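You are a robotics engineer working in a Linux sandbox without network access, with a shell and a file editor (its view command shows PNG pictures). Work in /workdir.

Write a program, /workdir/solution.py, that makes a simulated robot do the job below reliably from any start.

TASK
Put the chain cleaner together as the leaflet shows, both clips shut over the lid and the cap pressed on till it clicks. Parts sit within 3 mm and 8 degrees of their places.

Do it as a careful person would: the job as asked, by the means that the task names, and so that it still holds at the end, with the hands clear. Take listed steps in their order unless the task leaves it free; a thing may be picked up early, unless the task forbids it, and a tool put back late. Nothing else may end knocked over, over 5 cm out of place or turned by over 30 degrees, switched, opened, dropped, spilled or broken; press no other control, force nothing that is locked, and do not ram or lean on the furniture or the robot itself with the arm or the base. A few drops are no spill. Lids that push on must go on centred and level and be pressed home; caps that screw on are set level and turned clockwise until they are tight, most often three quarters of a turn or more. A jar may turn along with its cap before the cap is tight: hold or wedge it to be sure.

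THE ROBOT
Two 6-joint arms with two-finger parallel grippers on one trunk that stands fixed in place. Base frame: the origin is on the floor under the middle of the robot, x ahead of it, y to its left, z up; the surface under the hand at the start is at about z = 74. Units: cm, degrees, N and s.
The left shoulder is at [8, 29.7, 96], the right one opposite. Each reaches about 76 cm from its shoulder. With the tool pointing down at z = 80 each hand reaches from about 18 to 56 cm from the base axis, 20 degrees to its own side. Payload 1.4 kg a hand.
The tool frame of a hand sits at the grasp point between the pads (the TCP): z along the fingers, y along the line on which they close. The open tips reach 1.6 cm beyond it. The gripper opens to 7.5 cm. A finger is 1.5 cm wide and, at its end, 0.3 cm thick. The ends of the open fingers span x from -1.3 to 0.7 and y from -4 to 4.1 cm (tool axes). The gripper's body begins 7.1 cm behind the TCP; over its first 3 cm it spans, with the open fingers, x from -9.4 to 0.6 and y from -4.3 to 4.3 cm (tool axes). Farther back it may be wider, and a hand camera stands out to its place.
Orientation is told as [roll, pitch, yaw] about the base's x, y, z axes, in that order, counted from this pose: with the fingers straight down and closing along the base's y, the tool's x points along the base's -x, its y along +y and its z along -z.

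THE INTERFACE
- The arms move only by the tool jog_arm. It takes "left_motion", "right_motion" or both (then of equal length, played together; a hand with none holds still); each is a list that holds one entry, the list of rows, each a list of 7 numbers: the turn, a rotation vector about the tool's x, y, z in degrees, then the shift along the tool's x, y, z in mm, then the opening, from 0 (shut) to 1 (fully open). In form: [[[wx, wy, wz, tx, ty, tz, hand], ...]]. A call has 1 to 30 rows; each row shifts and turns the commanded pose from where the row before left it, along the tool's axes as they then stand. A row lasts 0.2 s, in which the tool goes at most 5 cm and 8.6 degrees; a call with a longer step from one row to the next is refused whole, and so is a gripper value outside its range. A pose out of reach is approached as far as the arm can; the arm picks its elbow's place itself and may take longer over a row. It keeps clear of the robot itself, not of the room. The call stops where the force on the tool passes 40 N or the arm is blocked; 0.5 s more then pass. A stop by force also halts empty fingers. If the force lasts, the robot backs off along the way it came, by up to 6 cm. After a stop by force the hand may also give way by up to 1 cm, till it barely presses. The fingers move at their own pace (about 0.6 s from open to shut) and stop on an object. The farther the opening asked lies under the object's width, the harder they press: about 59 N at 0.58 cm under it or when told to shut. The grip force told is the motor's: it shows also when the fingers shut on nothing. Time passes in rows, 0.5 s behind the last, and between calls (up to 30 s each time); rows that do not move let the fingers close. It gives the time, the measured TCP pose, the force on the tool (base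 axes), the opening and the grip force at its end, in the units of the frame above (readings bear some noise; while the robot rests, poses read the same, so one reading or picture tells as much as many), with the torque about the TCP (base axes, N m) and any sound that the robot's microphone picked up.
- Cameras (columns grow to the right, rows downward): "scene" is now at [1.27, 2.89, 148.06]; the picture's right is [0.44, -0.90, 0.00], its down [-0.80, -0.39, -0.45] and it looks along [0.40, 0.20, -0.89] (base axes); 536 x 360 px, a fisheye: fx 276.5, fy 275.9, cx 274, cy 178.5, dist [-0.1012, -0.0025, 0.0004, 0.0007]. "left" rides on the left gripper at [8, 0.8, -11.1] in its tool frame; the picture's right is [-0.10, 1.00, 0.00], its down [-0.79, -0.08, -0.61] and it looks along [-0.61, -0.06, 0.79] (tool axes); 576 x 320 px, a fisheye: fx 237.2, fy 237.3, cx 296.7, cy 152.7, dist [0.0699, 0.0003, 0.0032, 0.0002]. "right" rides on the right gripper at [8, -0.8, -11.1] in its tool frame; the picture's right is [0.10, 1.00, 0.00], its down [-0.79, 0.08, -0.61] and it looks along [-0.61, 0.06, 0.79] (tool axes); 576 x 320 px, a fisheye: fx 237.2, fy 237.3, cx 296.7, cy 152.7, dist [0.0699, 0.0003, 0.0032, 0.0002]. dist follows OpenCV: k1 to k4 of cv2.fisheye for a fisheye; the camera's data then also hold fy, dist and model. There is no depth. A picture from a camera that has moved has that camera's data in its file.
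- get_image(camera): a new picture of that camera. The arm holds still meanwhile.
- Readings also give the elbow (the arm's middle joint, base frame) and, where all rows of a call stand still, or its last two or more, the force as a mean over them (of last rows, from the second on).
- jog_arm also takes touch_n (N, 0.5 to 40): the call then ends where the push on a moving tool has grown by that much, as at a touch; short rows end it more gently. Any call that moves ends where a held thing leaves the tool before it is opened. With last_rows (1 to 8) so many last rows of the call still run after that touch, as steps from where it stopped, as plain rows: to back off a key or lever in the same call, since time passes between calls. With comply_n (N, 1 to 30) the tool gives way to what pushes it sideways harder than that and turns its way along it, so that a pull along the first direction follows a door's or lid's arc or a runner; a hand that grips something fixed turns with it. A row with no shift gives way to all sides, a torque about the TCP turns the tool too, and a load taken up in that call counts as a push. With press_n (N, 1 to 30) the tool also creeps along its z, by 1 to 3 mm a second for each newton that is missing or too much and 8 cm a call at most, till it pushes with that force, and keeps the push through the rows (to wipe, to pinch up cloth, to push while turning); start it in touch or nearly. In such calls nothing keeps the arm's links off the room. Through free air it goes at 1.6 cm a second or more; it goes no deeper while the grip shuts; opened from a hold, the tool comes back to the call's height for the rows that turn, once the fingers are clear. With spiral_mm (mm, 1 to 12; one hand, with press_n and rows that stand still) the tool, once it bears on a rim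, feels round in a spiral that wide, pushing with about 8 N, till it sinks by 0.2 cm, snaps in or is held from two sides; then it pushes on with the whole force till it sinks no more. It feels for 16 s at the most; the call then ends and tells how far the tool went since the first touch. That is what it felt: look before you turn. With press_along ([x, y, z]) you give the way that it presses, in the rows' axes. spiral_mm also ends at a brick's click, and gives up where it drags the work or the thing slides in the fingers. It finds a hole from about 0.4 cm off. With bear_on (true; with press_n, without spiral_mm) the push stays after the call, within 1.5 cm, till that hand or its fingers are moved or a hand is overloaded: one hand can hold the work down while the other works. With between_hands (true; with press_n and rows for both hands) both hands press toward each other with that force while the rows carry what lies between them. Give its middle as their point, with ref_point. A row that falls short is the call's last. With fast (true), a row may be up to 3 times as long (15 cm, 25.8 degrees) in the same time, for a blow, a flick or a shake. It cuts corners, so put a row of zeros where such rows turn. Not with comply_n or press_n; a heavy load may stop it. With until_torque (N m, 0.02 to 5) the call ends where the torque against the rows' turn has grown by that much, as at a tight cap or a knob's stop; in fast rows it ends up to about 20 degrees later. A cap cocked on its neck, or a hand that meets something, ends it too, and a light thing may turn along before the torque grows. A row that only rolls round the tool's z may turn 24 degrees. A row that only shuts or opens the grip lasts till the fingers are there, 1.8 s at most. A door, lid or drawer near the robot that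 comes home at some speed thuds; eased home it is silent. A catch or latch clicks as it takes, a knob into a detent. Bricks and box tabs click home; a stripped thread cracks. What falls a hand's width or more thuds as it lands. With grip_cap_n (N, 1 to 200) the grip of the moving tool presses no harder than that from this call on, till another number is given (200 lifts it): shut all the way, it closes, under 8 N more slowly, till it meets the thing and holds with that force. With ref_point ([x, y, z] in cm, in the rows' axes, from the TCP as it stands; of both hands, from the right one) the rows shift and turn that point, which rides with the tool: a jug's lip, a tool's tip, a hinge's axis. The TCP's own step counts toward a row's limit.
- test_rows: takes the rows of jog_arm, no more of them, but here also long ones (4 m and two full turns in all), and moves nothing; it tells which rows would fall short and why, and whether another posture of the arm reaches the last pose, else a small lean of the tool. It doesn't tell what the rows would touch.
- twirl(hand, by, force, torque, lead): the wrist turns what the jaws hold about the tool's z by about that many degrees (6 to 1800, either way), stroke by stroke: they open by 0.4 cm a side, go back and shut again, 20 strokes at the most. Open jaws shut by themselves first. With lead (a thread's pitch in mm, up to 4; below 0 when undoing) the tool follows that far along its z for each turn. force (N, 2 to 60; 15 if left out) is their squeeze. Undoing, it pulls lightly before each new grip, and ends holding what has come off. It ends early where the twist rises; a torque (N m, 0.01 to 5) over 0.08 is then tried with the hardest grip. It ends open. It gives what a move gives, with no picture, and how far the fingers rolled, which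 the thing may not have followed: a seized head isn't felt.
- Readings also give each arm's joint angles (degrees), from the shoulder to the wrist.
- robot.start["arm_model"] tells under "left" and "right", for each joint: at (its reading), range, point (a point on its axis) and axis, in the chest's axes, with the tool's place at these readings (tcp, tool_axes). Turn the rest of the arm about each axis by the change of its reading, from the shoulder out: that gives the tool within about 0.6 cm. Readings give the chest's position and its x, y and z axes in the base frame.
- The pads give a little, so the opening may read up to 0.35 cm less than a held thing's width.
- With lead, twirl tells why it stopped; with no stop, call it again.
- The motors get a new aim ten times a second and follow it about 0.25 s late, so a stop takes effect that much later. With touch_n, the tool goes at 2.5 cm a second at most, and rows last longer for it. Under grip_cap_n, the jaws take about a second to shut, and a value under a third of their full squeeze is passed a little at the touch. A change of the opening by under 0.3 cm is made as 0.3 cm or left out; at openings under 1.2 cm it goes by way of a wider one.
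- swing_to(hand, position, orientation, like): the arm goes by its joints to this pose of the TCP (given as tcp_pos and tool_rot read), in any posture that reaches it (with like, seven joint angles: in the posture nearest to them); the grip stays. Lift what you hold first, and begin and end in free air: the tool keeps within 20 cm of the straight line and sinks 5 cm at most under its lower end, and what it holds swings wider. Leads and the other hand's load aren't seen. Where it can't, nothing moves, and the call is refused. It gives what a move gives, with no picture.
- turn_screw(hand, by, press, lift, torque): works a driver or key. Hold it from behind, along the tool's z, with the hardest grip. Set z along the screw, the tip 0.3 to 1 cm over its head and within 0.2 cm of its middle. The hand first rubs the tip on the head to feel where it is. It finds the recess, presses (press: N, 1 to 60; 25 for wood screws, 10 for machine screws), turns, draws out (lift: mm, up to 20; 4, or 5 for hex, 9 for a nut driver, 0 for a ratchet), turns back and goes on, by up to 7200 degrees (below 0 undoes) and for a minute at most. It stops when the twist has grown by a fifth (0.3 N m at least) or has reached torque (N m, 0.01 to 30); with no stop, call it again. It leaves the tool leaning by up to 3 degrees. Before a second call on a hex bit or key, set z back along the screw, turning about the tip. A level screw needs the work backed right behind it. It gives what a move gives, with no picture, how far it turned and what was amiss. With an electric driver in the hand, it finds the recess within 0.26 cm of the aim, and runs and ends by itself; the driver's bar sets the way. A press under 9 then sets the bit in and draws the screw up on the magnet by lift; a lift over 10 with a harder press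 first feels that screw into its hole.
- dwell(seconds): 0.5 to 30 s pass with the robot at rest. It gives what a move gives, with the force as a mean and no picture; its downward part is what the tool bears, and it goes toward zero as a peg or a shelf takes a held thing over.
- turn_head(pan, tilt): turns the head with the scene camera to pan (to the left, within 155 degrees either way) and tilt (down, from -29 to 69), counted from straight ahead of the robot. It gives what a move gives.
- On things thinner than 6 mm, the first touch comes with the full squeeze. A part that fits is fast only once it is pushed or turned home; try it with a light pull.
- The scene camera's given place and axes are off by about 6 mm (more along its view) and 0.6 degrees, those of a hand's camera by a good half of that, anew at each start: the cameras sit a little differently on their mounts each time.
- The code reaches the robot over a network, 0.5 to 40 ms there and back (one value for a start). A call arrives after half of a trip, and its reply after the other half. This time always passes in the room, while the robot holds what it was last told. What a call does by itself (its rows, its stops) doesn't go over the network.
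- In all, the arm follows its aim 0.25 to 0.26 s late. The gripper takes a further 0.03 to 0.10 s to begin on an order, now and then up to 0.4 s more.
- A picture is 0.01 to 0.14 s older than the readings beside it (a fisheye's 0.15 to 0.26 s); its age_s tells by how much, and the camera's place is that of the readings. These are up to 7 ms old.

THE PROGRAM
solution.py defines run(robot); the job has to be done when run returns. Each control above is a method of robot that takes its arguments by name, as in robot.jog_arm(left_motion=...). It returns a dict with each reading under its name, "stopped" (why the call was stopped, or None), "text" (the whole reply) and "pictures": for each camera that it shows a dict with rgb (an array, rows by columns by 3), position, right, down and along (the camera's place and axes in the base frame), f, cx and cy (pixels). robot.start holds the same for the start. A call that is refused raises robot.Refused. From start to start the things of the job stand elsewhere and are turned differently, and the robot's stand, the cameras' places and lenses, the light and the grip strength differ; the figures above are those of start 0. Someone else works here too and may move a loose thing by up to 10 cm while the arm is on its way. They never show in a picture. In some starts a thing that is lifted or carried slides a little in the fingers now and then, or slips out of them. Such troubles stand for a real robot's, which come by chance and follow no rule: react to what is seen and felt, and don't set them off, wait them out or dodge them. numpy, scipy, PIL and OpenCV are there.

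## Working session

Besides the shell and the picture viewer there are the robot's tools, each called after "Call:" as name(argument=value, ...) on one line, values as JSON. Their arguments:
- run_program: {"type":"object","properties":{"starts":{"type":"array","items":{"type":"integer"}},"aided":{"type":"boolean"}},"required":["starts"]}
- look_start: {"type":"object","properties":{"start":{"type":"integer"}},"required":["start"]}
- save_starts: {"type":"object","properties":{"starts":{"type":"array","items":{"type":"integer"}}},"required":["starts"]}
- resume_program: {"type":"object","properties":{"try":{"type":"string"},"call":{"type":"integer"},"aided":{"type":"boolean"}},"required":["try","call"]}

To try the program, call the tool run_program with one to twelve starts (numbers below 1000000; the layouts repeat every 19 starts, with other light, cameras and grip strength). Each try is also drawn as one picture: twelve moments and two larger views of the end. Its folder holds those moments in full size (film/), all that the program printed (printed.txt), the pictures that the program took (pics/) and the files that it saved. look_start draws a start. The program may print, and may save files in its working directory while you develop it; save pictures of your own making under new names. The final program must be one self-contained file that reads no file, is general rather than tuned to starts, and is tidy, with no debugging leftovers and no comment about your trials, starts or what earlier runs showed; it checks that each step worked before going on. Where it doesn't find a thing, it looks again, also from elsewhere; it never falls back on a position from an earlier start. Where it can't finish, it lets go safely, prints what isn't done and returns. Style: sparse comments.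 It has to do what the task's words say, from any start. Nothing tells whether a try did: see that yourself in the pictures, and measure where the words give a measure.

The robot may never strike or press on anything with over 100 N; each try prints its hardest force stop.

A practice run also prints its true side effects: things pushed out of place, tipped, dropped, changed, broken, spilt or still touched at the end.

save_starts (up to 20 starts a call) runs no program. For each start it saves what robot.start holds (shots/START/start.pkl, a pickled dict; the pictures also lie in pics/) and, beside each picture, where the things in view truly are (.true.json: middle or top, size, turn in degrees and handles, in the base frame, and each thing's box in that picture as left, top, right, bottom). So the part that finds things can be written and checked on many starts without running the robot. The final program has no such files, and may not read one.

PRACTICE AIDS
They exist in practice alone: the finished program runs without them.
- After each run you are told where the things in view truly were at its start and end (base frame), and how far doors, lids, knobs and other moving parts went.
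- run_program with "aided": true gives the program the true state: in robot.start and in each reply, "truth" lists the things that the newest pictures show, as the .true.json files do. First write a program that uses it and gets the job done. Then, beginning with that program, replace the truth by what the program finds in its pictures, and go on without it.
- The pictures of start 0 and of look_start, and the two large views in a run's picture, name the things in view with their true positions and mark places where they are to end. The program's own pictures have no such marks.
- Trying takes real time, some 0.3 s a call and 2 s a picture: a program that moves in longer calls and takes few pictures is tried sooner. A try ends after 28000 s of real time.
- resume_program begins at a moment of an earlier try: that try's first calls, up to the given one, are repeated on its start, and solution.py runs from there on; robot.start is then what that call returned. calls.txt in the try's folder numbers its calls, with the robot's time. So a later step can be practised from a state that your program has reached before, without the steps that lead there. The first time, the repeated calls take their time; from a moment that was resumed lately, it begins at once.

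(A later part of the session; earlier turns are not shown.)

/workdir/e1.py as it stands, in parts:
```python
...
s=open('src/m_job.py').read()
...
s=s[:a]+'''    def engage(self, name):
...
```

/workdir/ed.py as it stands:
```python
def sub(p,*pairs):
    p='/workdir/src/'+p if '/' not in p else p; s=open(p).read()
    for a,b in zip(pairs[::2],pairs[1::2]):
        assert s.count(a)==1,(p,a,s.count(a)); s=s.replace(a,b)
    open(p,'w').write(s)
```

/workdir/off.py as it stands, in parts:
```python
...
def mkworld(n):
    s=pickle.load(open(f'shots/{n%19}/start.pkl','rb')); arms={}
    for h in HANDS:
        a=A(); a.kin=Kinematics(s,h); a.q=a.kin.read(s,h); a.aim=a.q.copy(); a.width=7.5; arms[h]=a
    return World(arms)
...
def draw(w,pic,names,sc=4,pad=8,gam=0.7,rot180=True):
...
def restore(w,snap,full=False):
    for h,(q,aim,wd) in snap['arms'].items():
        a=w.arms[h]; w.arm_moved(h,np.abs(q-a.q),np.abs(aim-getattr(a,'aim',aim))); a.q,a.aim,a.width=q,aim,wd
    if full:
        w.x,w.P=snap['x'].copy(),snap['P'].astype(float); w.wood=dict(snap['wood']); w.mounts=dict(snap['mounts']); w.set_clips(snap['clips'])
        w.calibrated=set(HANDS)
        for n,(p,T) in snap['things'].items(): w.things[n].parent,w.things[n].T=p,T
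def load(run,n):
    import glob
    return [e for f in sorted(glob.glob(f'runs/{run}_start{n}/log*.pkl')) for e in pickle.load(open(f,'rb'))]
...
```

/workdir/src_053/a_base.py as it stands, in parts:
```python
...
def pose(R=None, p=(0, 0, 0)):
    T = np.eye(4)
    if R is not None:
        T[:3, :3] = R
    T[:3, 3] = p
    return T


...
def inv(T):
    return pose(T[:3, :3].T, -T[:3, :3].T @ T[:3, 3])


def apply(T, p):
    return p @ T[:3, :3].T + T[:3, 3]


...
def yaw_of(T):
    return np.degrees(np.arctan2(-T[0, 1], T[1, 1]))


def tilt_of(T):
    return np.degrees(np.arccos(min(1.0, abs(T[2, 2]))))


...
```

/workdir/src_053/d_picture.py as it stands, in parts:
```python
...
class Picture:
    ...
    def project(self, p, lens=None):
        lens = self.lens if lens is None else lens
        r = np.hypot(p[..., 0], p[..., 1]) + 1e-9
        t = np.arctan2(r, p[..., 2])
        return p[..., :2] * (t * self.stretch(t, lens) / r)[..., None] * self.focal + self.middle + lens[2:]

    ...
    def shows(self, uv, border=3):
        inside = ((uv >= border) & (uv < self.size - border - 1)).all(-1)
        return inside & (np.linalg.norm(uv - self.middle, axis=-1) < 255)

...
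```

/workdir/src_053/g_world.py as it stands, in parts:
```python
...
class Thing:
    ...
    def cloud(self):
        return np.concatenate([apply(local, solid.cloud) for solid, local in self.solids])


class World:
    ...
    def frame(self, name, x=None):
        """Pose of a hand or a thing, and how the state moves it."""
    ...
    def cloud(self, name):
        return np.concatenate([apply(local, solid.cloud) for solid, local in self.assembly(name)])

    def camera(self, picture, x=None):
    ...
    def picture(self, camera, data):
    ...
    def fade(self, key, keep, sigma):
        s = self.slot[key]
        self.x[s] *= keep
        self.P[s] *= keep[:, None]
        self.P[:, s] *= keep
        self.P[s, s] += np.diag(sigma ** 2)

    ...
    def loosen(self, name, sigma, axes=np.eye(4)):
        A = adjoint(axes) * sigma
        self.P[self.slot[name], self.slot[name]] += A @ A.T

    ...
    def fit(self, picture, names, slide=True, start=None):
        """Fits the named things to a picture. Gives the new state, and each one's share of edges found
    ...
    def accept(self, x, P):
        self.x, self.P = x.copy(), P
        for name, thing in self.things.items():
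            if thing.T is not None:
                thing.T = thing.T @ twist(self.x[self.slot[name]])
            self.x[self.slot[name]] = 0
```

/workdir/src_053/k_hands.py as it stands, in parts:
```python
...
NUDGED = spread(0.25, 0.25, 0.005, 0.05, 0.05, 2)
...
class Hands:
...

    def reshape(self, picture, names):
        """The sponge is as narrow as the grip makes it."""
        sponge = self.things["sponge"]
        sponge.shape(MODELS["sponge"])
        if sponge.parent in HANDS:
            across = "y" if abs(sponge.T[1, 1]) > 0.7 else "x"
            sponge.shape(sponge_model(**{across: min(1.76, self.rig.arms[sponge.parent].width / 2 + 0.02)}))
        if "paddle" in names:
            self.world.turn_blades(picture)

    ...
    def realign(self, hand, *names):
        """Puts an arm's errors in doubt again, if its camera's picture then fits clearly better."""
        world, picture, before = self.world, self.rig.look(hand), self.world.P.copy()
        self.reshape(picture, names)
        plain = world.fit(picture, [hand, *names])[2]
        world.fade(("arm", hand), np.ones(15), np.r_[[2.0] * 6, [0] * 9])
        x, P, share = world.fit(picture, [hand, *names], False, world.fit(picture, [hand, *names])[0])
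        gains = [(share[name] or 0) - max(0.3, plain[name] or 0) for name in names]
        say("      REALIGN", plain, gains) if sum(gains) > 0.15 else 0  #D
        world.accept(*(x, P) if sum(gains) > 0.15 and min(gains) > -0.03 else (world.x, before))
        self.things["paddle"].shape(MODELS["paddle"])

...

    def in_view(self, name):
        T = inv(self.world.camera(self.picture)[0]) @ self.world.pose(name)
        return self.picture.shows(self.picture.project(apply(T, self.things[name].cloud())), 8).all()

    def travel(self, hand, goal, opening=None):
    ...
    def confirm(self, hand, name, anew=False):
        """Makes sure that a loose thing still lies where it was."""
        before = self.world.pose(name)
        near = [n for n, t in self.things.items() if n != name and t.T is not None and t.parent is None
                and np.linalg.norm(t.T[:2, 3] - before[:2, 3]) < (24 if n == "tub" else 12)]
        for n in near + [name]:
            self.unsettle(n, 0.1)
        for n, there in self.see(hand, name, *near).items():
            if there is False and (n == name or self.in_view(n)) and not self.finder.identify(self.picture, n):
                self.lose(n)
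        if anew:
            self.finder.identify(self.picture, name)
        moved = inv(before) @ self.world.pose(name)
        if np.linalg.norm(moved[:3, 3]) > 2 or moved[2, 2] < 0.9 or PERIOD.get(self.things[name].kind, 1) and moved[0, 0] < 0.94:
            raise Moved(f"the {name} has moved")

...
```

View /workdir/tmp/s.png

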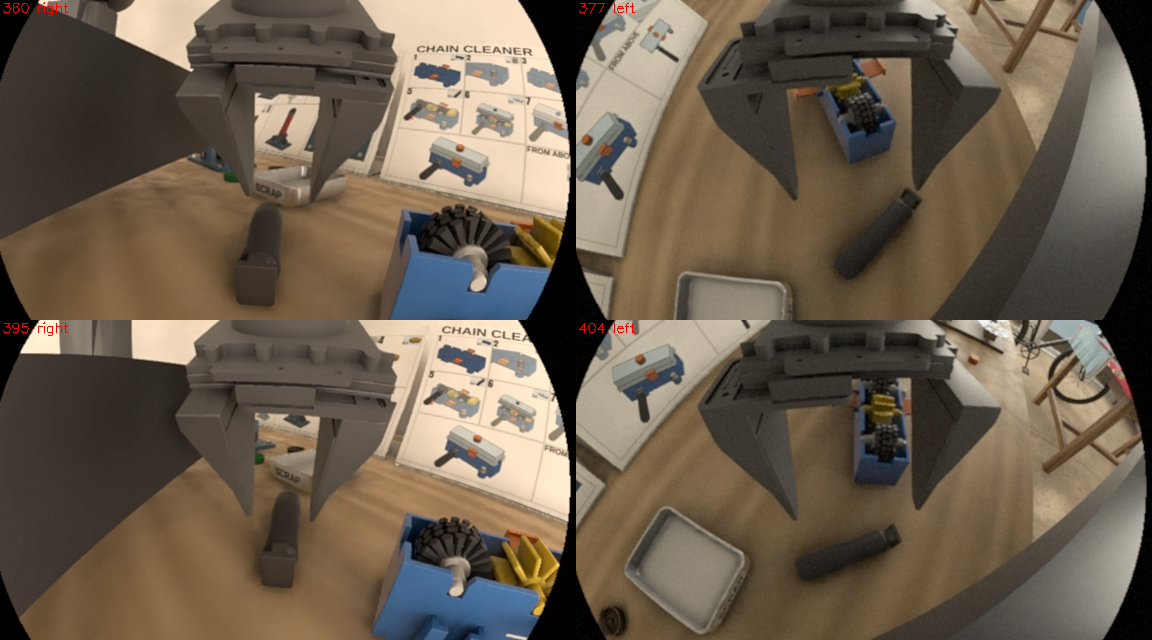

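```bash
cd /workdir && export OMP_NUM_THREADS=1 OPENBLAS_NUM_THREADS=1 && cat off.py | head -60; cat dev.py | head -120
```

```text
import time,pickle,sys,importlib
from core import *
import core
np.set_printoptions(precision=2,suppress=True,linewidth=190)
class A: pass
def mkworld(n):
    s=pickle.load(open(f'shots/{n%19}/start.pkl','rb')); arms={}
    for h in HANDS:
        a=A(); a.kin=Kinematics(s,h); a.q=a.kin.read(s,h); a.aim=a.q.copy(); a.width=7.5; arms[h]=a
    return World(arms)
def replay(run,n,w):
    for e in pickle.load(open(f'runs/{run}_start{n}/log.pkl','rb')):
        if e[0]=='go':
            a=w.arms[e[1]]; q=a.kin.read(e[3],e[1]); u=a.kin.inverse(e[2])
            if u is None or np.abs(u-q).max()>4: u=q
            w.arm_moved(e[1],np.abs(q-a.q),np.abs(u-a.aim)); a.q,a.aim=q,u; a.width=e[3][e[1]+'_gripper_width']
        elif e[0]=='pic': yield w.picture(e[1],e[2]),e[4]
TR={'cleaner tub':'tub','round magnet':'magnet','sponge':'sponge','brush':'brush','paddle':'paddle','cleaner lid':'lid','black handle':'handle','filler':'cap'}
def truth(lay):
    out={};b=0
    for t in lay:
        for k,v in TR.items():
            if k in t['name']:
                if v=='brush': b+=1; v=f'brush {b}'
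                T=shift(*t['centre'][:2],74+REST.get(KINDS[v],0))@turn(z=t['yaw'])
                out[v]=T@shift(y=1.1) if v=='tub' else T
    return out
LAY=pickle.load(open('lay.pkl','rb'))
def draw(w,pic,names,sc=4,pad=8,gam=0.7,rot180=True):
    cam=w.camera(pic)[0]; B=w.bodies(); im=cv2.resize((255*(pic.rgb[...,::-1]/255.).clip(0,1)**gam).astype(np.uint8),None,fx=sc,fy=sc,interpolation=cv2.INTER_CUBIC); U=[]
    for k,b in enumerate(B):
        if b[0] in names and b[1].colour:
            p,o,ol=w.visible(pic,cam,B,k); uv=pic.project(apply(inv(cam)@b[2],p)); U.append(uv)
            for u,l in zip((uv+.5)*sc-.5,ol): cv2.circle(im,(int(round(u[0])),int(round(u[1]))),1 if sc>3 else 0,(0,255,0) if l else (0,200,255),-1)
    U=np.concatenate(U) if U else []
    if len(U) and pad is not None:
        a=(np.maximum(U.min(0)-pad,0).astype(int)*sc).astype(int); b=((U.max(0)+pad).astype(int)*sc).astype(int); im=im[a[1]:b[1],a[0]:b[0]]
    elif pad is not None: return im[:0]
    return cv2.rotate(im,cv2.ROTATE_180) if rot180 and pic.camera!='scene' else im
from geo import sheet

def restore(w,snap,full=False):
    for h,(q,aim,wd) in snap['arms'].items():
        a=w.arms[h]; w.arm_moved(h,np.abs(q-a.q),np.abs(aim-getattr(a,'aim',aim))); a.q,a.aim,a.width=q,aim,wd
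    if full:
        w.x,w.P=snap['x'].copy(),snap['P'].astype(float); w.wood=dict(snap['wood']); w.mounts=dict(snap['mounts']); w.set_clips(snap['clips'])
        w.calibrated=set(HANDS)
        for n,(p,T) in snap['things'].items(): w.things[n].parent,w.things[n].T=p,T
def load(run,n):
    import glob
    return [e for f in sorted(glob.glob(f'runs/{run}_start{n}/log*.pkl')) for e in pickle.load(open(f,'rb'))]
def pics(run,n,w,full=False):
    for e in load(run,n):
        if e[0]=='pic':
            restore(w,e[3],full); yield w.picture(e[1],e[2]),e[4],e[5]
def survey(n):
    return [e for e in pickle.load(open(f"runs/{'006' if n<10 else '007'}_start{n}/log.pkl",'rb')) if e[0]=='pic']
core.say=lambda *a:None
class FakeRobot:
    def __init__(s,n): s.start=pickle.load(open(f'shots/{n%19}/start.pkl','rb'))


import pickle as _pk, time as _time, traceback as _tb
LOG = []
_f = None
def say(*a):
    global _f
    if _f is None: _f = open('log.txt', 'w')
    np.set_printoptions(precision=1, suppress=True, linewidth=200)
    print(*a, file=_f); _f.flush()
def _snap(w):
    return dict(x=w.x.copy(), P=w.P.astype(np.float32), arms={h: (a.q.copy(), a.aim.copy(), a.width) for h, a in w.arms.items()},
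                things={n: (t.parent, None if t.T is None else t.T.copy()) for n, t in w.things.items()}, clips=dict(w.clips), wood=dict(w.wood), mounts=dict(w.mounts))
class Spy:
    def __init__(s, r): s.r = r; s.start = r.start; s.Refused = r.Refused; s.n = 0; s.truth = r.start.get('truth'); s.rig = None
    def __getattr__(s, k):
        def call(**kw):
            rep = getattr(s.r, k)(**kw); s.n += 1
            if k == 'get_image':
                s.truth = rep.get('truth'); s.last = len(LOG)
                LOG.append(('pic', kw['camera'], rep['pictures'][kw['camera']], _snap(s.rig.world), s.truth, s.n))
            elif k != 'test_rows':
                extra = [l for l in rep['text'].split('\n') if not l.startswith(('left_', 'right_', 'time', 'chest', 'head')) and 'joints allow' not in l]
                if rep['stopped'] or any(extra): say('   [%d] %s' % (s.n, k), rep['stopped'], ' | '.join(extra)[:300])
                LOG.append(('go', k, {a: b for a, b in rep.items() if a not in ('pictures', 'truth', 'text')}, {h: a.aim.copy() for h, a in s.rig.arms.items()}, s.n))
            return rep
        return call
_TR = {'cleaner tub': 'tub', 'round magnet': 'magnet', 'sponge': 'sponge', 'brush': 'brush', 'paddle': 'paddle', 'cleaner lid': 'lid', 'black handle': 'handle', 'filler': 'cap'}
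VERBOSE = False
def true_things(lay):
    out = {}; b = 0
    for t in lay or []:
        for k, v in _TR.items():
            if k in t['name']:
                if v == 'brush': b += 1; v = f'brush {b}'
                out[v] = (np.array(t['centre']), t['yaw'], t.get('tilt', 0))
    return out
_MID = {'tub': (0, -1.1, 2.4), 'magnet': (0, 0, 1.1), 'sponge': (0, 0, 2.7), 'handle': (0, 0, 1.15), 'lid': (0, 0, 1.85), 'cap': (0, 0, .65)}
def report(job, hand, share):
    w = job.world; spy = job.rig.robot; tr = true_things(spy.truth); s = f'      [{spy.n}] {hand[0]}'; E = {}
    LOG[spy.last] = LOG[spy.last][:6] + (_snap(w),)
    for n, v in share.items():
        if n in HANDS or v is None: continue
        s += f' {n} {v:.2f}'; kind = KINDS[n]; T = w.pose(n); c = apply(T, np.array(_MID.get(kind, (0, 0, 0.))))
        cand = [t for k, t in tr.items() if KINDS[k] == kind]
        if cand:
            t = min(cand, key=lambda t: np.linalg.norm(t[0] - c)); p = PERIOD.get(kind, 180); E[n] = (c - t[0], wrap(yaw_of(T) - t[1], p) if p else 0, t)
    keys = list(E)
    if len(keys) >= 2 and keys[1] == 'tub' and w.things[keys[0]].parent:
        R = w.pose('tub')[:3, :3].T; t, u = E[keys[0]][2], E['tub'][2]
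        s += f' rel.err {10 * R @ (E[keys[0]][0] - E["tub"][0])} {E[keys[0]][1] - E["tub"][1]:.1f}'
        place = SEATS[keys[0]].place if keys[0] != 'cap' else SEATS['lid'].place @ SEATS['cap'].place
        s += f' true {10 * (turn(z=-u[1])[:3, :3] @ (t[0] - u[0]) + _MID["tub"] - apply(place, np.array(_MID.get(KINDS[keys[0]], (0, 0, 0.)))))} y{wrap(t[1] - u[1], 180):.0f} t{t[2]}' + (f' TUBTILT {u[2]}' if u[2] else '')
    elif keys: s += f' err {10 * E[keys[0]][0]} {E[keys[0]][1]:.1f}'
    say(s)
def save():
    chunk, k, n = [], 0, 0
    for e in LOG + [None]:
        if e is None or n == 45:
            _pk.dump(chunk, open(f'log{k:02d}.pkl', 'wb')); chunk, k, n = [], k + 1, 0
        if e: chunk.append(e); n += e[0] == 'pic'

def begin(robot):
    spy = Spy(robot); job = Job(spy); spy.rig = job.rig
    return job
CHECK = {}
def _plain(o, skip): return {k: v for k, v in vars(o).items() if k not in skip}
def checkpoint(job, label=''):
    spy = job.rig.robot
    if not hasattr(spy, 'n'): return
    CHECK[spy.n] = _pk.dumps(dict(world=_plain(job.world, ('arms', 'things', 'slot', 'found', 'latest')), things={n: _plain(t, ('solids',)) for n, t in job.things.items()},
        arms={h: _plain(a, ()) | {'kin': vars(a.kin)} for h, a in job.rig.arms.items()}, finder=_plain(job.finder, ('world', 'views')),
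        job=_plain(job, ('rig', 'world', 'things', 'finder', 'planner', 'picture')), still=job.rig.still))
    say(f'  <checkpoint {spy.n} {label}>'); _pk.dump(CHECK, open('check.pkl', 'wb'))
def revive(robot, run, n):
    c = _pk.loads(_pk.load(open(f'/workdir/runs/{run}/check.pkl', 'rb'))[n])
    if 'arm_model' not in robot.start:
        class R: pass
        first = _pk.load(open('/workdir/shots/0/start.pkl', 'rb')); real = robot; robot = R(); robot.start = first; robot.Refused = getattr(real, 'Refused', None)
    else: real = robot
    spy = Spy(robot); job = Job(spy); spy.rig = job.rig; spy.r = real; spy.n = n
    vars(job.world).update(c['world']); job.world.set_clips({}); vars(job.finder).update(c['finder']); vars(job).update(c['job']); job.rig.still = c['still']
    for k, v in c['things'].items():
        t = job.things[k]; vars(t).update(v)
        if t.parent in HANDS and t.width is None: t.width = c['arms'][t.parent]['width'] + .1

    for h, v in c['arms'].items():
        a = job.rig.arms[h]; vars(a.kin).update(v.pop('kin')); vars(a).update(v)
    return job
```

```bash
cd /workdir && cat src/g_world.py
```

```text
# ---------------------------------------------------------------- what is where

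KINDS = {"tub": "tub", "magnet": "magnet", "sponge": "sponge", "brush 1": "brush", "paddle": "paddle",
         "brush 2": "brush", "handle": "handle", "lid": "lid", "cap": "cap"}
REST = {"brush": 1.65, "paddle": 1.65}
FALLEN = {"sponge": [shift(z=0.94) @ turn(y=90) @ shift(z=-2.69), shift(z=1.76) @ turn(x=90) @ shift(z=-2.69)],
          "brush": [shift(z=1.77) @ turn(x=46), shift(z=1.77) @ turn(x=-46)]}
FALLEN["paddle"] = FALLEN["brush"]
PROPPED = TABLE + 0.5
PERIOD = {"tub": 360, "handle": 360, "magnet": 0, "cap": 0}
PLAY = np.array([0.12, 0.1, 0.1, 0.2, 0.15, 0.15])


def spread(x, y, z, roll, pitch, yaw):
    return np.r_[x, y, z, np.radians([roll, pitch, yaw])]


def clip_pose(side, angle):
    return shift(HINGE[0], side * HINGE[1], HINGE[2]) @ turn(z=90 - 90 * side) @ turn(x=-angle)


class Thing:
    def __init__(self, name, kind):
        self.name, self.kind, self.parent, self.T = name, kind, None, None
        self.last, self.sought = None, 0  # where it was lost, and how often it has been sought since
        self.pads = self.width = self.gripped = None
        self.rests = [shift(z=REST.get(kind, 0.0))]
        self.shape(MODELS[kind])

    def shape(self, solids):
        self.solids = [(solid, np.eye(4)) for solid in solids]

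    def on_table(self, x, y, yaw):
        return shift(x, y, TABLE) @ turn(z=yaw) @ self.rests[0]

    def leans(self):
        return self.kind == "lid" and self.parent is None and self.T[2, 3] > PROPPED

    def cloud(self):
        return np.concatenate([apply(local, solid.cloud) for solid, local in self.solids])


class World:
    """Kalman filter over the errors of arms and cameras and the poses of the things."""

    def __init__(self, arms):
        self.arms, self.things = arms, {name: Thing(name, kind) for name, kind in KINDS.items()}
        self.mounts, self.wood, self.latest, self.clips, self.calibrated = {}, {}, {}, {}, set()
        lens = np.array([0.004, 0.002, 0.6, 0.6])
        blocks = {("mount", "scene"): spread(0.6, 0.6, 0.9, 0.6, 0.6, 0.6), ("lens", "scene"): lens}
        for hand in HANDS:
            blocks["arm", hand] = np.r_[[2.0] * 6, 0.1, 0.15, 0.5, 0.08, 0.03, 0.03, 0.06, 0.06, 0.05]
            blocks["play", hand], blocks["lens", hand] = PLAY, lens
            blocks["base", hand] = spread(0.3, 0.3, 0.3, 0.4, 0.6, 0.2)
            blocks["mount", hand] = spread(0.35, 0.35, 0.5, 0.4, 0.4, 0.4)
        blocks.update({name: np.zeros(6) for name in self.things})
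        ends = np.cumsum([len(b) for b in blocks.values()])
        self.slot = {key: slice(end - len(b), end) for (key, b), end in zip(blocks.items(), ends)}
        self.P = np.diag(np.concatenate(list(blocks.values())) ** 2)
        self.x = np.zeros(len(self.P))
        for hand in HANDS:
            self.x[self.slot["arm", hand]][9:] = (-0.35, -0.05, -0.03, -0.15, -0.17, -0.1)
        self.set_clips({1: 80, -1: 80})

    def set_clips(self, angles):
        self.clips.update(angles)
        self.things["tub"].solids[1:] = [(MODELS["clip"][0], clip_pose(s, a)) for s, a in self.clips.items()]

    def factors(self, hand, q, lag):
        return np.c_[np.eye(6), np.diag(self.arms[hand].kin.gravity(q))[:, 1:4], np.diag(lag.clip(-2.5, 2.5))]

    def joint_error(self, hand, q, lag, x=None):
        x = self.x if x is None else x
        return self.factors(hand, q, lag) @ x[self.slot["arm", hand]] + x[self.slot["play", hand]]

    def base(self, hand, x=None):
        foot = shift(*self.arms[hand].kin.foot, 92)
        return foot @ twist((self.x if x is None else x)[self.slot["base", hand]]) @ inv(foot), foot

    def frame(self, name, x=None):
        """Pose of a hand or a thing, and how the state moves it."""
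        x = self.x if x is None else x
        if name is None:
            return np.eye(4), np.zeros((6, len(x)))
        if name in self.things:
            thing = self.things[name]
            if thing.T is None:
                raise Moved(f"the {name} is not where it was")
            T, J = self.frame(thing.parent, x)
            T = T @ thing.T @ twist(x[self.slot[name]])
            J[:, self.slot[name]] = adjoint(T)
            return T, J
        arm = self.arms[name]
        A = self.factors(name, arm.q, arm.aim - arm.q)
        q = arm.q + A @ x[self.slot["arm", name]] + x[self.slot["play", name]]
        base, foot = self.base(name, x)
        J = np.zeros((6, len(x)))
        J[:, self.slot["play", name]] = arm.kin.jacobian(q, np.zeros(3))
        J[:, self.slot["arm", name]] = J[:, self.slot["play", name]] @ A
        J[:, self.slot["base", name]] = adjoint(foot)
        return base @ arm.kin.forward(q), J

    def pose(self, name):
        return self.frame(name)[0]

    def known(self, name):
        return name not in self.things or self.things[name].T is not None and self.known(self.things[name].parent)

    def root(self, name):
        """The hand or the loose thing that a thing rides with."""
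        while name in self.things and self.things[name].parent is not None:
            name = self.things[name].parent
        return name

    def assembly(self, name):
        """The solids of a thing and of all that is fitted to it, with their poses in its frame."""
        fitted = [(child, thing) for child, thing in self.things.items() if thing.parent == name]
        return self.things[name].solids + [(solid, thing.T @ T) for child, thing in fitted for solid, T in self.assembly(child)]

    def cloud(self, name):
        return np.concatenate([apply(local, solid.cloud) for solid, local in self.assembly(name)])

    def camera(self, picture, x=None):
        x = self.x if x is None else x
        name = picture.camera
        T, J = self.frame(None if name == "scene" else name, x)
        T = T @ (picture.given if name == "scene" else self.mounts[name]) @ twist(x[self.slot["mount", name]])
        J[:, self.slot["mount", name]] = adjoint(T)
        picture.lens = x[self.slot["lens", name]]
        return T, J

    def picture(self, camera, data):
        picture = Picture(data, self.wood.get(camera))
        picture.camera, self.latest[camera] = camera, picture
        if picture.wood is not None:
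            self.wood.setdefault(camera, picture.wood)
        if camera in HANDS and camera not in self.mounts:
            self.mounts[camera] = inv(self.arms[camera].kin.forward(self.arms[camera].q)) @ picture.given
        if camera in HANDS and camera not in self.calibrated and self.arms[camera].width > 3:
            self.calibrate(picture)
        return picture

    def fade(self, key, keep, sigma):
        s = self.slot[key]
        self.x[s] *= keep
        self.P[s] *= keep[:, None]
        self.P[:, s] *= keep
        self.P[s, s] += np.diag(sigma ** 2)

    def arm_moved(self, hand, travel, steered):
        keep = np.exp(-0.07 * np.minimum(steered, 1) - travel / 15)
        self.fade(("play", hand), keep, PLAY * np.sqrt(1 - keep ** 2))

    def loosen(self, name, sigma, axes=np.eye(4)):
        A = adjoint(axes) * sigma
        self.P[self.slot[name], self.slot[name]] += A @ A.T

    def put(self, name, parent, T, sigma):
        self.things[name].parent, self.things[name].T = parent, T
        self.fade(name, np.zeros(6), sigma)

    def hand_over(self, name, parent, symmetry=np.eye(4)):
        """Lets a thing ride with another parent, from where it is now."""
        (T, J), (B, JB) = self.frame(name), self.frame(parent)
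        T = T @ symmetry
        F = np.eye(len(self.x))
        F[self.slot[name]] = adjoint(inv(T)) @ (J - JB)
        self.P = F @ self.P @ F.T
        self.things[name].parent, self.things[name].T = parent, inv(B) @ T

    def bodies(self, x=None):
        """Every solid whose place is known: owner, solid, pose and Jacobian."""
        out = []
        for name, thing in self.things.items():
            if self.known(name):
                T, J = self.frame(name, x)
                out += [(name, solid, T @ local, J) for solid, local in thing.solids]
        for hand, arm in self.arms.items():
            T, J = self.frame(hand, x)
            out += [(hand, MODELS[part][0], T @ shift(y=side * arm.width / 2), J)
                    for part, side in (("finger+", 1), ("finger-", -1), ("palm", 0))]
        return out

    @staticmethod
    def visible(picture, camera, bodies, k, creases=True):
        """Edge points of body k in view: place, outward direction, whether against another colour."""
        _, solid, T, _ = bodies[k]
        eye = camera[:3, 3]
        p, out, outline = solid.edges(apply(inv(T), eye), creases and solid.colour in ("blue", "grey"))
        spacing = 0.17 * picture.focal[0] / np.linalg.norm(apply(T, solid.centre) - eye)
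        keep = picture.shows(picture.project(apply(inv(camera) @ T, p)))
        keep &= np.arange(len(p)) % max(1, int(2 / spacing)) == 0
        p, out, outline = p[keep], out[keep], outline[keep]
        gap = 0.17 * 2 / spacing
        rays = np.concatenate([apply(T, p + d * out) - eye for d in (0, gap, -gap)])
        hidden, same = np.zeros(len(p), bool), np.zeros(len(p), bool)
        for j, (_, other, B, _) in enumerate(bodies):
            t = other.hit(apply(inv(B), eye), rays @ B[:3, :3]).reshape(3, -1)
            hidden |= (t[0] < 1) | (t[1] < 0.98) | ((t[2] < 0.98) & (j != k))
            if other.colour == solid.colour or other.colour in SHINY and solid.colour in SHINY:
                same |= np.isfinite(t[1])
        hidden |= same & (solid.colour not in ("blue", "grey", "yellow") or not creases)
        return p[~hidden], out[~hidden], (outline & ~same)[~hidden]

    @staticmethod
    def image_of(picture, T, p, out):
        uv = picture.project(apply(T, p))
        return uv, unit(picture.project(apply(T, p + 0.01 * out)) - uv)

    @staticmethod
    def match(picture, camera, mine, others, window, on_wood=False):
        """Slides the silhouette of some bodies over the colours. Gives score, shift and share in view."""
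        corners = np.concatenate([picture.project(apply(inv(camera) @ T, solid.corners)) for _, solid, T, _ in mine])
        low, high = corners.min(0), corners.max(0)
        if (high < 0).any() or (low > picture.size).any() or (high - low).max() > 600:
            return 0.0, np.zeros(2), 0.0
        step = max(0.7, np.sqrt(np.prod(high - low + 1) / 1100))
        n = int(np.ceil(window / step))
        wide = np.dstack(np.meshgrid(*[np.arange(a - (n + 4) * step, b + (n + 5) * step, step) for a, b in zip(low, high)]))
        grid = wide[n:len(wide) - n, n:wide.shape[1] - n]
        rays = picture.ray(grid.reshape(-1, 2)) @ camera[:3, :3].T
        depth = np.array([solid.hit(apply(inv(T), camera[:3, 3]), rays @ T[:3, :3]) for _, solid, T, _ in mine + others])
        depth = depth.reshape(-1, *grid.shape[:2])
        whole, shown = np.isfinite(depth[:len(mine)]).any(0), picture.shows(grid)
        inside = [whole & shown & (depth.argmin(0) == k) for k in range(len(mine))]
        ring = ndimage.binary_dilation(whole, iterations=4) & ~ndimage.binary_dilation(whole) & shown
        for (_, solid, _, _), d in zip(others, depth[len(mine):]):
            if on_wood or solid.colour in (None, mine[0][1].colour):
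                ring &= np.isinf(d)
        if np.sum(inside) < 8:
            return 0.0, np.zeros(2), 0.0

        def total(colour, mask):
            return cv2.matchTemplate(sample(picture.likeness(colour), wide), np.float32(mask), cv2.TM_CCORR)

        fill = sum(total(b[1].colour, mask) for b, mask in zip(mine, inside)) / np.sum(inside)
        around = total("wood" if on_wood else mine[0][1].colour, ring) / max(ring.sum(), 1)
        score = fill * (around if on_wood else 1 - around)
        d = np.mgrid[-n:n + 1, -n:n + 1]
        best = np.unravel_index((score * np.exp(-0.04 * (d * d).sum(0) / (n * n + 1))).argmax(), score.shape)
        return float(score[best]), (np.array(best[::-1]) - n) * step, np.sum(inside) / whole.sum()

    def overlay(self, picture, name, x=None):
        """How well a thing matches the picture where it is thought to be."""
        bodies = self.bodies(x)
        return self.match(picture, self.camera(picture, x)[0], [b for b in bodies if b[0] == name], [b for b in bodies if b[0] != name], 0)

    def turn_blades(self, picture):
        """From the side the paddle shows single blades. Turns them as the picture has them."""
        T, camera, blades = self.pose("paddle"), self.camera(picture)[0], MODELS["blades"][0]
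        if abs(unit(apply(inv(T), camera[:3, 3]))[1]) > 0.6:
            others = [b for b in self.bodies() if b[0] != "paddle"]
            phase = max(range(0, 36, 3), key=lambda a: self.match(picture, camera, [(None, blades, T @ turn(y=a), None)], others, 3)[0])
            self.things["paddle"].solids = [(blades, turn(y=phase))]

    def facing(self, picture):
        """From -1 to 1, how far a picture shows the tub's cup on the expected side and not opposite."""
        camera, T, vote = self.camera(picture)[0], self.pose("tub"), 0.0
        screens = [b[1:3] for b in self.bodies() if b[1] is not MODELS["tub"][0]] + [(MODELS["tub hull"][0], T)]
        for sign in (1, -1):
            p = apply(T, lathe([(0.95, 0.3), (0.95, 0.7), (0.95, 1.1)], (*CUP, 0)) * (sign, sign, 1))
            uv = picture.project(apply(inv(camera), p))
            clear = picture.shows(uv)
            for solid, B in screens:
                clear &= np.isinf(solid.hit(apply(inv(B), camera[:3, 3]), (p - camera[:3, 3]) @ B[:3, :3]))
            vote += sign * np.mean(clear * (2 * sample(picture.likeness("blue"), uv) - 1))
        return np.clip(vote, -1, 1)

    def rows(self, picture, view, body, p, normal):
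        """Image of edge points, and how the state moves them along their normals."""
        (camera, JC), (_, _, T, J) = view, body
        spot = apply(T, p)
        local = apply(inv(camera), spot)
        uv = picture.project(local)
        pull = np.stack([((picture.project(local + 1e-3 * e) - uv) * normal).sum(1) for e in np.eye(3)], 1) * 1e3
        pull = pull @ camera[:3, :3].T
        rows = np.c_[pull, np.cross(spot, pull)] @ (J - JC)
        for i, e in enumerate(np.eye(4), self.slot["lens", picture.camera].start):
            rows[:, i] = ((picture.project(local, picture.lens + 1e-3 * e) - uv) * normal).sum(1) * 1e3
        return uv, rows

    def calibrate(self, picture):
        """Finds how a hand's camera sits on its mount, from the fingers in its picture."""
        hand, fits = picture.camera, []
        for depth in (-0.9, -0.45, 0, 0.45, 0.9, 1.35):
            start = self.x.copy()
            start[self.slot["mount", hand]][2] += depth
            start = self.fit(picture, [hand], start=start)[0]
            fits.append(self.fit(picture, [hand], False, start))
        x, P, share = max(fits, key=lambda fit: fit[2][hand] or 0)
        say("    calibrate", hand, np.round([f[2][hand] * 100 for f in fits]), 10 * x[self.slot["mount", hand]][:3])  #D
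        if (share[hand] or 0) > 0.62:
            self.accept(x, P)
            self.calibrated.add(hand)

    def fit(self, picture, names, slide=True, start=None):
        """Fits the named things to a picture. Gives the new state, and each one's share of edges found
        (None where it is out of view)."""
        x, seen, offsets = self.x if start is None else start, {}, {}
        view, bodies = self.camera(picture, x), self.bodies(x)
        groups = {name: [k for k, b in enumerate(bodies) if b[0] == name and b[1].colour] for name in names}
        for name, which in groups.items():
            centre = np.tile(bodies[which[0]][1].centre, (2, 1))
            rows = self.rows(picture, view, bodies[which[0]], centre, np.eye(2))[1]
            doubt = np.sqrt(np.diag(rows @ self.P @ rows.T).max())
            offsets[name] = np.zeros(2)
            if slide and doubt > 1.5:
                others = [b for b in bodies if b[0] != name]
                score, offset, _ = self.match(picture, view[0], [bodies[k] for k in which], others, min(3 * doubt + 2, 45))
                offsets[name] = offset * (score > 0.3)
        for n, reach in enumerate((5, 4, 3, 2, 1.5, 1.5)):
            view, bodies, found = self.camera(picture, x), self.bodies(x), {}
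            for name, which in groups.items():
                parts = []
                for k in which:
                    if n in (0, 1, 3):
                        seen[k] = self.visible(picture, view[0], bodies, k, creases=n > 2)
                    p, out, outline = seen[k]
                    if len(p):
                        normal = self.image_of(picture, inv(view[0]) @ bodies[k][2], p, out)[1]
                        uv, rows = self.rows(picture, view, bodies[k], p, normal)
                        lead = offsets[name] * (n == 0)
                        miss, weight = picture.find_edges(uv + lead, normal, reach, bodies[k][1].colour, outline)
                        parts.append((rows, miss + normal @ lead, weight, outline, normal, uv))
                if parts:
                    found[name] = [np.concatenate(column) for column in zip(*parts)]
            new, P = self.solve(x, found, reach, trust=n == 0)
            x, step = new, new - x
        share = dict.fromkeys(names)
        for name, (rows, miss, weight, outline, *_) in found.items():
            good = (weight > 0.2) & (np.abs(miss - rows @ step) < 1)
            if outline.sum() > 9:
                share[name] = good[outline].sum() / (outline.sum() + 3)
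        self.found = found  #D
        return x, P, share

    def solve(self, x, found, reach, trust):
        step = np.zeros(len(x))
        for n in range(3):
            H, g = np.zeros_like(self.P), np.zeros(len(x))
            for rows, miss, weight, outline, normal, _ in found.values():
                if n or not trust:
                    weight = weight / (1 + ((miss - rows @ step) / (0.3 * reach)) ** 2) ** (1 + (n > 0))
                weight = weight * np.where(outline, 1, 0.5)
                weight = weight / (0.3 * reach) ** 2 / (1 + weight.sum() / 80)
                # Blur swells or shifts a whole outline; that must not pass for distance.
                bias = np.c_[0.25 * outline, 0.1 * normal]
                B, R = bias * weight[:, None], rows * weight[:, None]
                R -= B @ np.linalg.solve(np.eye(3) + bias.T @ B, B.T @ rows)
                H += R.T @ rows
                g += R.T @ miss
            P = np.linalg.solve(np.eye(len(x)) + self.P @ H, self.P)
            step = self.x - x + P @ (g + H @ (x - self.x))
        return x + step, (P + P.T) / 2

    def accept(self, x, P):
        self.x, self.P = x.copy(), P
        for name, thing in self.things.items():
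            if thing.T is not None:
                thing.T = thing.T @ twist(self.x[self.slot[name]])
            self.x[self.slot[name]] = 0
```

```bash
cd /workdir && export OMP_NUM_THREADS=1 OPENBLAS_NUM_THREADS=1 && cat > t96.py <<'E'
from off import *
run,n='053',134; w=mkworld(n); ims=[]
for e in load(run,n):
    if e[0]=='pic' and e[5] in (360,395):
        restore(w,e[3],True); pic=w.picture(e[1],e[2])
        print(e[5],'q',w.arms['right'].q,'arm err',w.x[w.slot['arm','right']][:6],'sd',np.sqrt(np.diag(w.P))[w.slot['arm','right']][:6])
        print(' tool',w.pose('right')[:3,3],tilt_of(w.pose('right')),'cam',w.camera(pic)[0][:3,3],'handle',w.pose('handle')[:3,3],yaw_of(w.pose('handle')),np.sqrt(np.diag(w.P))[w.slot['handle']], 'tub', w.pose('tub')[:3,3])
        print([ (t['name'],t['centre'],t['yaw']) for t in e[4] if 'handle' in t['name'] or 'tub' in t['name']])
        ims.append(draw(w,pic,['handle','tub','right'],sc=2,pad=None))
        for names in (['right','handle','tub'],['right','tub']):
            x,P,sh=w.fit(pic,names); print(names,sh,(x-w.x)[w.slot['arm','right']][:6], w.frame('right',x)[0][:3,3], w.frame('tub',x)[0][:3,3])
cv2.imwrite('tmp/s.png',np.vstack(ims))
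E
python3 t96.py
```

```text
360 q [ 71.218  59.895  63.309  16.396  79.585 -14.157] arm err [-1.27  -0.641  0.352  0.881 -1.546  0.179] sd [0.439 1.027 0.952 0.739 0.421 0.43 ]
 tool [24.471 28.09  79.896] 40.731289875084606 cam [24.799 14.48  83.241] handle [24.559 28.718 74.   ] 178.20095932549523 [0.257 0.344 0.01  0.002 0.002 0.011] tub [35.593 19.125 73.992]
[('blue cleaner tub', [34.8, 17.8, 76.4], -23.0), ('black handle', [22.6, 27.0, 75.1], 180.0)]
['right', 'handle', 'tub'] {'right': np.float64(0.4129032258064516), 'handle': np.float64(0.0), 'tub': np.float64(0.8461538461538461)} [ 1.121  1.888 -1.523  0.569  0.961  0.709] [23.262 28.746 80.886] [35.743 19.31  73.993]
['right', 'tub'] {'right': np.float64(0.4129032258064516), 'tub': np.float64(0.8591549295774648)} [ 1.128  1.907 -1.543  0.582  0.975  0.716] [23.259 28.743 80.887] [35.743 19.311 73.993]
395 q [ 72.24   66.906  46.294  38.972  81.194 -18.467] arm err [-0.136  1.306 -1.202  1.47  -0.569  0.886] sd [0.391 0.933 0.807 0.71  0.317 0.311]
 tool [22.432 26.512 80.012] 29.762662532564555 cam [23.623 13.846 85.872] handle [22.804 27.225 74.   ] -178.36091949096306 [0.218 0.182 0.01  0.002 0.002 0.008] tub [35.744 19.339 73.991]
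[('blue cleaner tub', [34.8, 17.8, 76.4], -23.0), ('black handle', [22.6, 27.0, 75.1], 180.0)]
['right', 'handle', 'tub'] {'right': np.float64(0.7354838709677419), 'handle': np.float64(0.12578616352201258), 'tub': np.float64(0.6967213114754098)} [ 0.053  0.327  0.275 -0.598  0.188 -0.117] [22.504 26.858 80.505] [35.74 19.28 73.99]
['right', 'tub'] {'right': np.float64(0.7354838709677419), 'tub': np.float64(0.6910569105691057)} [ 0.073  0.335  0.15  -0.441  0.231 -0.1  ] [22.47  26.83  80.551] [35.738 19.295 73.991]
```

View /workdir/tmp/s.png

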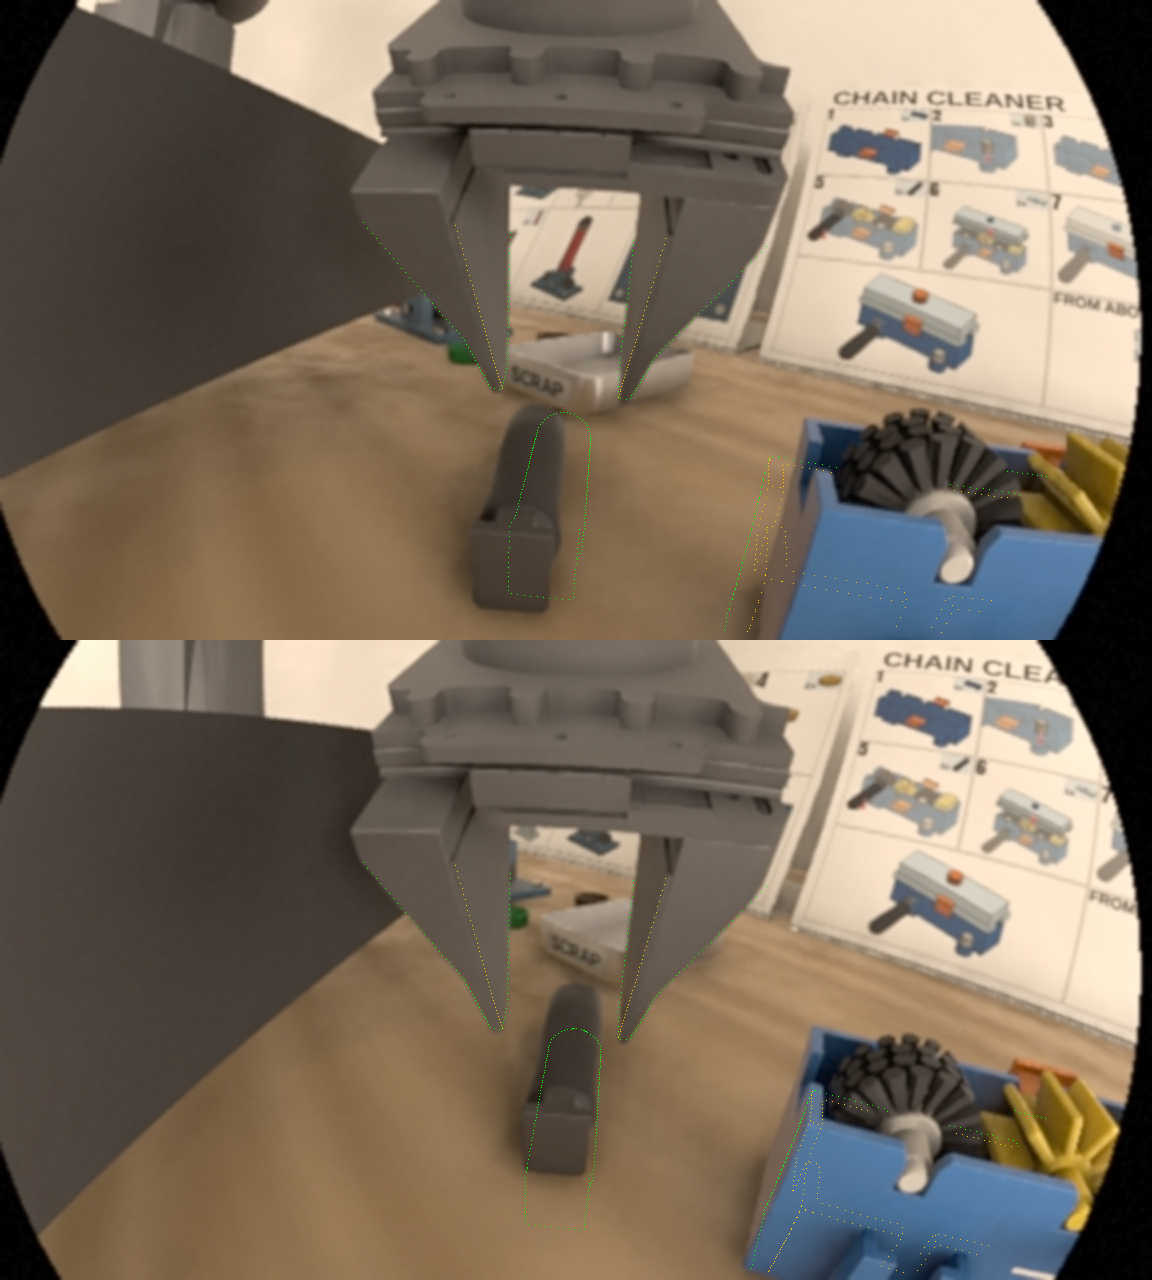

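```bash
cd /workdir && export OMP_NUM_THREADS=1 OPENBLAS_NUM_THREADS=1 && cat > t96.py <<'E'
from off import *
run,n='053',134; w=mkworld(n); ims=[]
for e in load(run,n):
    if e[0]=='pic' and e[5] in (360,395):
        restore(w,e[3],True); pic=w.picture(e[1],e[2])
        print('aim-q',w.arms['right'].aim-w.arms['right'].q, 'mount',w.x[w.slot['mount','right']],'base',w.x[w.slot['base','right']], w.x[w.slot['arm','right']])
        x,P,sh=w.fit(pic,['right','tub']); print(sh); 
        for k,s in w.slot.items():
            d=(x-w.x)[s]/np.sqrt(np.diag(w.P)[s]+1e-12)
            if np.abs(d).max()>1: print(k,d)
        w.accept(x,P)
        print('cam',w.camera(pic)[0][:3,3], w.pose('handle')[:3,3], w.pose('tub')[:3,3])
        ims.append(draw(w,pic,['handle','tub','right'],sc=2,pad=None)[250:])
cv2.imwrite('tmp/s.png',np.vstack(ims))
E
python3 t96.py
```

```text
aim-q [-0.014 -0.178 -0.639  0.474  0.258  0.13 ] mount [-0.023  0.214 -0.246  0.001  0.002  0.004] base [ 0.017  0.599  0.034 -0.002 -0.003  0.   ] [-1.27  -0.641  0.352  0.881 -1.546  0.179  0.005  0.017  0.174 -0.345 -0.051 -0.034 -0.145 -0.174 -0.096]
{'right': np.float64(0.4129032258064516), 'tub': np.float64(0.8591549295774648)}
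('base', 'left') [ 0.606  1.772 -0.097 -0.083 -0.007 -0.012]
('arm', 'right') [ 2.569  1.856 -1.62   0.787  2.318  1.664 -1.762 -0.951  0.02  -0.084 -0.001  0.084 -0.068 -0.062  0.05 ]
('play', 'right') [ 2.214 -0.4   -0.588 -0.69  -0.272  0.24 ]
('base', 'right') [-0.699 -2.608 -0.113 -0.011  1.423  0.069]
tub [ 0.346  1.133 -0.021  0.088 -0.164 -0.915]
cam [23.642 15.064 83.873] [24.662 29.023 74.   ] [35.743 19.311 73.993]
aim-q [-0.188 -0.402  0.099 -0.362  0.104 -0.008] mount [-0.024  0.21  -0.234  0.001  0.002  0.004] base [-0.164 -0.08   0.008 -0.002  0.009  0.   ] [-0.136  1.306 -1.202  1.47  -0.569  0.886 -0.125 -0.119  0.18  -0.352 -0.051 -0.031 -0.149 -0.178 -0.094]
{'right': np.float64(0.7354838709677419), 'tub': np.float64(0.6910569105691057)}
('play', 'right') [ 0.555 -1.463 -1.122 -1.037  0.373 -0.518]
cam [23.649 14.098 86.242] [22.803 27.194 74.   ] [35.738 19.295 73.991]
```

View /workdir/tmp/s.png

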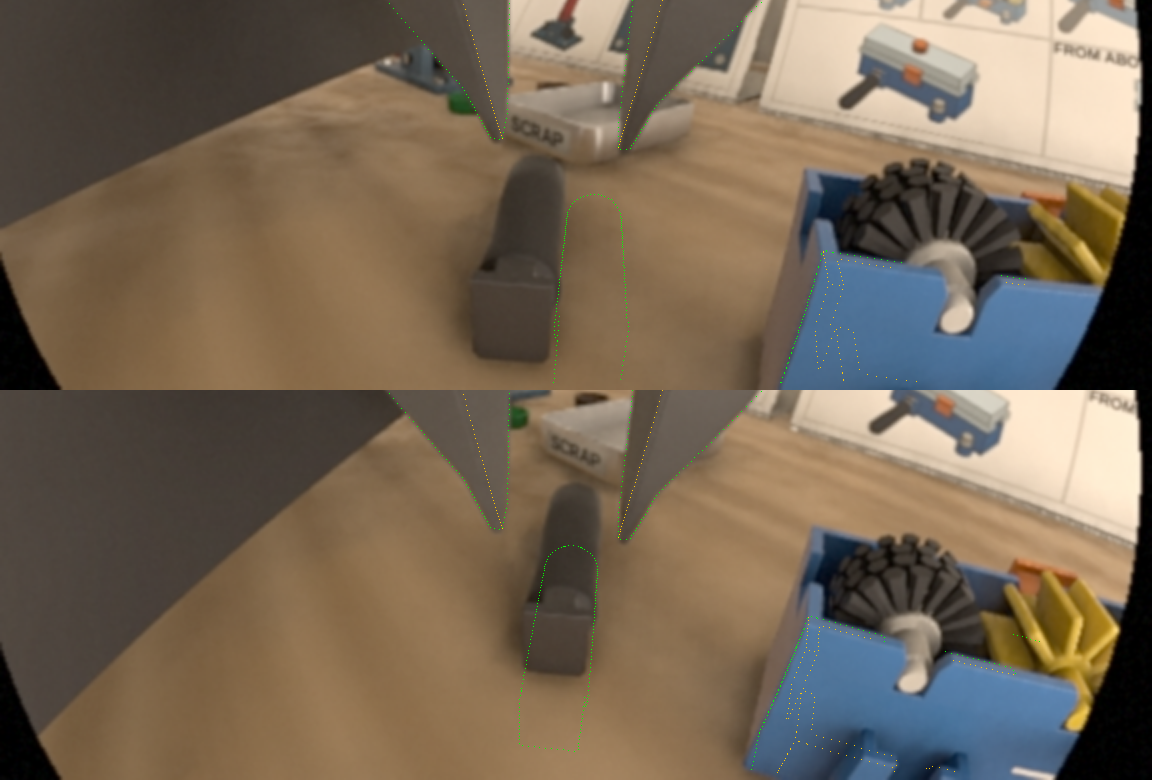

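```bash
cd /workdir && export OMP_NUM_THREADS=1 OPENBLAS_NUM_THREADS=1 && grep -n "in_view" src/*.py && cat ed.py && cat > e1.py <<'E'
from ed import sub
sub('src/k_hands.py',
'''    def in_view(self, name):
        T = inv(self.world.camera(self.picture)[0]) @ self.world.pose(name)
        return self.picture.shows(self.picture.project(apply(T, self.things[name].cloud())), 8).all()
''',
'''    def in_view(self, hand, name):
        """The share of a thing that lies in the field of a hand's camera."""
        picture = self.world.latest[hand]
        T = inv(self.world.camera(picture)[0]) @ self.world.pose(name)
        return picture.shows(picture.project(apply(T, self.things[name].cloud())), 8).mean()
''',
'''        near = [n for n, t in self.things.items() if n != name and t.T is not None and t.parent is None
                and np.linalg.norm(t.T[:2, 3] - before[:2, 3]) < (24 if n == "tub" else 12)]
''',
'''        near = [n for n, t in self.things.items() if n != name and t.T is not None and t.parent is None
                and np.linalg.norm(t.T[:2, 3] - before[:2, 3]) < (24 if n == "tub" else 12) and self.in_view(hand, n) > 0.5]
''',
'''(n == name or self.in_view(n))''','''(n == name or self.in_view(hand, n) == 1)''',
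'''    def reshape(self, picture, names):''',
'''    def doubt_arm(self, hand, degrees):
        self.world.fade(("arm", hand), np.ones(15), np.r_[[degrees] * 6, [0] * 9])

    def reshape(self, picture, names):''',
'''        world.fade(("arm", hand), np.ones(15), np.r_[[2.0] * 6, [0] * 9])
''','''        self.doubt_arm(hand, 2)
''')
E
python3 e1.py; ./build.sh; cat > t97.py <<'E'
from off import *
run,n='053',134; w=mkworld(n); ims=[]
for e in load(run,n):
    if e[0]=='pic' and e[5] in (360,395,422):
        restore(w,e[3],True); pic=w.picture(e[1],e[2])
        T=inv(w.camera(pic)[0])@w.pose('tub'); print(e[5],'in view',pic.shows(pic.project(apply(T,w.things['tub'].cloud())),8).mean())
        print(w.fit(pic,['right','handle'])[2])
        P=w.P.copy(); w.loosen('handle',3*NUDGED,pose(w.things['handle'].T[:3,:3].T)); print(w.fit(pic,['right','handle'])[2]); w.P=P
        w.fade(("arm", 'right'), np.ones(15), np.r_[[1] * 6, [0] * 9]); print(w.fit(pic,['right','handle'])[2])
E
python3 t97.py
```

```text
src/k_hands.py:118:    def in_view(self, name):
src/k_hands.py:200:            if there is False and (n == name or self.in_view(n)) and not self.finder.identify(self.picture, n):
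def sub(p,*pairs):
    p='/workdir/src/'+p if '/' not in p else p; s=open(p).read()
    for a,b in zip(pairs[::2],pairs[1::2]):
        assert s.count(a)==1,(p,a,s.count(a)); s=s.replace(a,b)
    open(p,'w').write(s)
360 in view 0.1863468634686347
{'right': np.float64(0.4129032258064516), 'handle': np.float64(0.31756756756756754)}
{'right': np.float64(0.4129032258064516), 'handle': np.float64(0.7039473684210527)}
{'right': np.float64(0.4129032258064516), 'handle': np.float64(0.3469387755102041)}
395 in view 0.22878228782287824
{'right': np.float64(0.7354838709677419), 'handle': np.float64(0.225)}
{'right': np.float64(0.7354838709677419), 'handle': np.float64(0.40384615384615385)}
{'right': np.float64(0.7354838709677419), 'handle': np.float64(0.8157894736842105)}
422 in view 0.22140221402214022
{'right': np.float64(0.7741935483870968), 'handle': np.float64(0.20625)}
{'right': np.float64(0.7741935483870968), 'handle': np.float64(0.38461538461538464)}
{'right': np.float64(0.7741935483870968), 'handle': np.float64(0.6842105263157895)}
```

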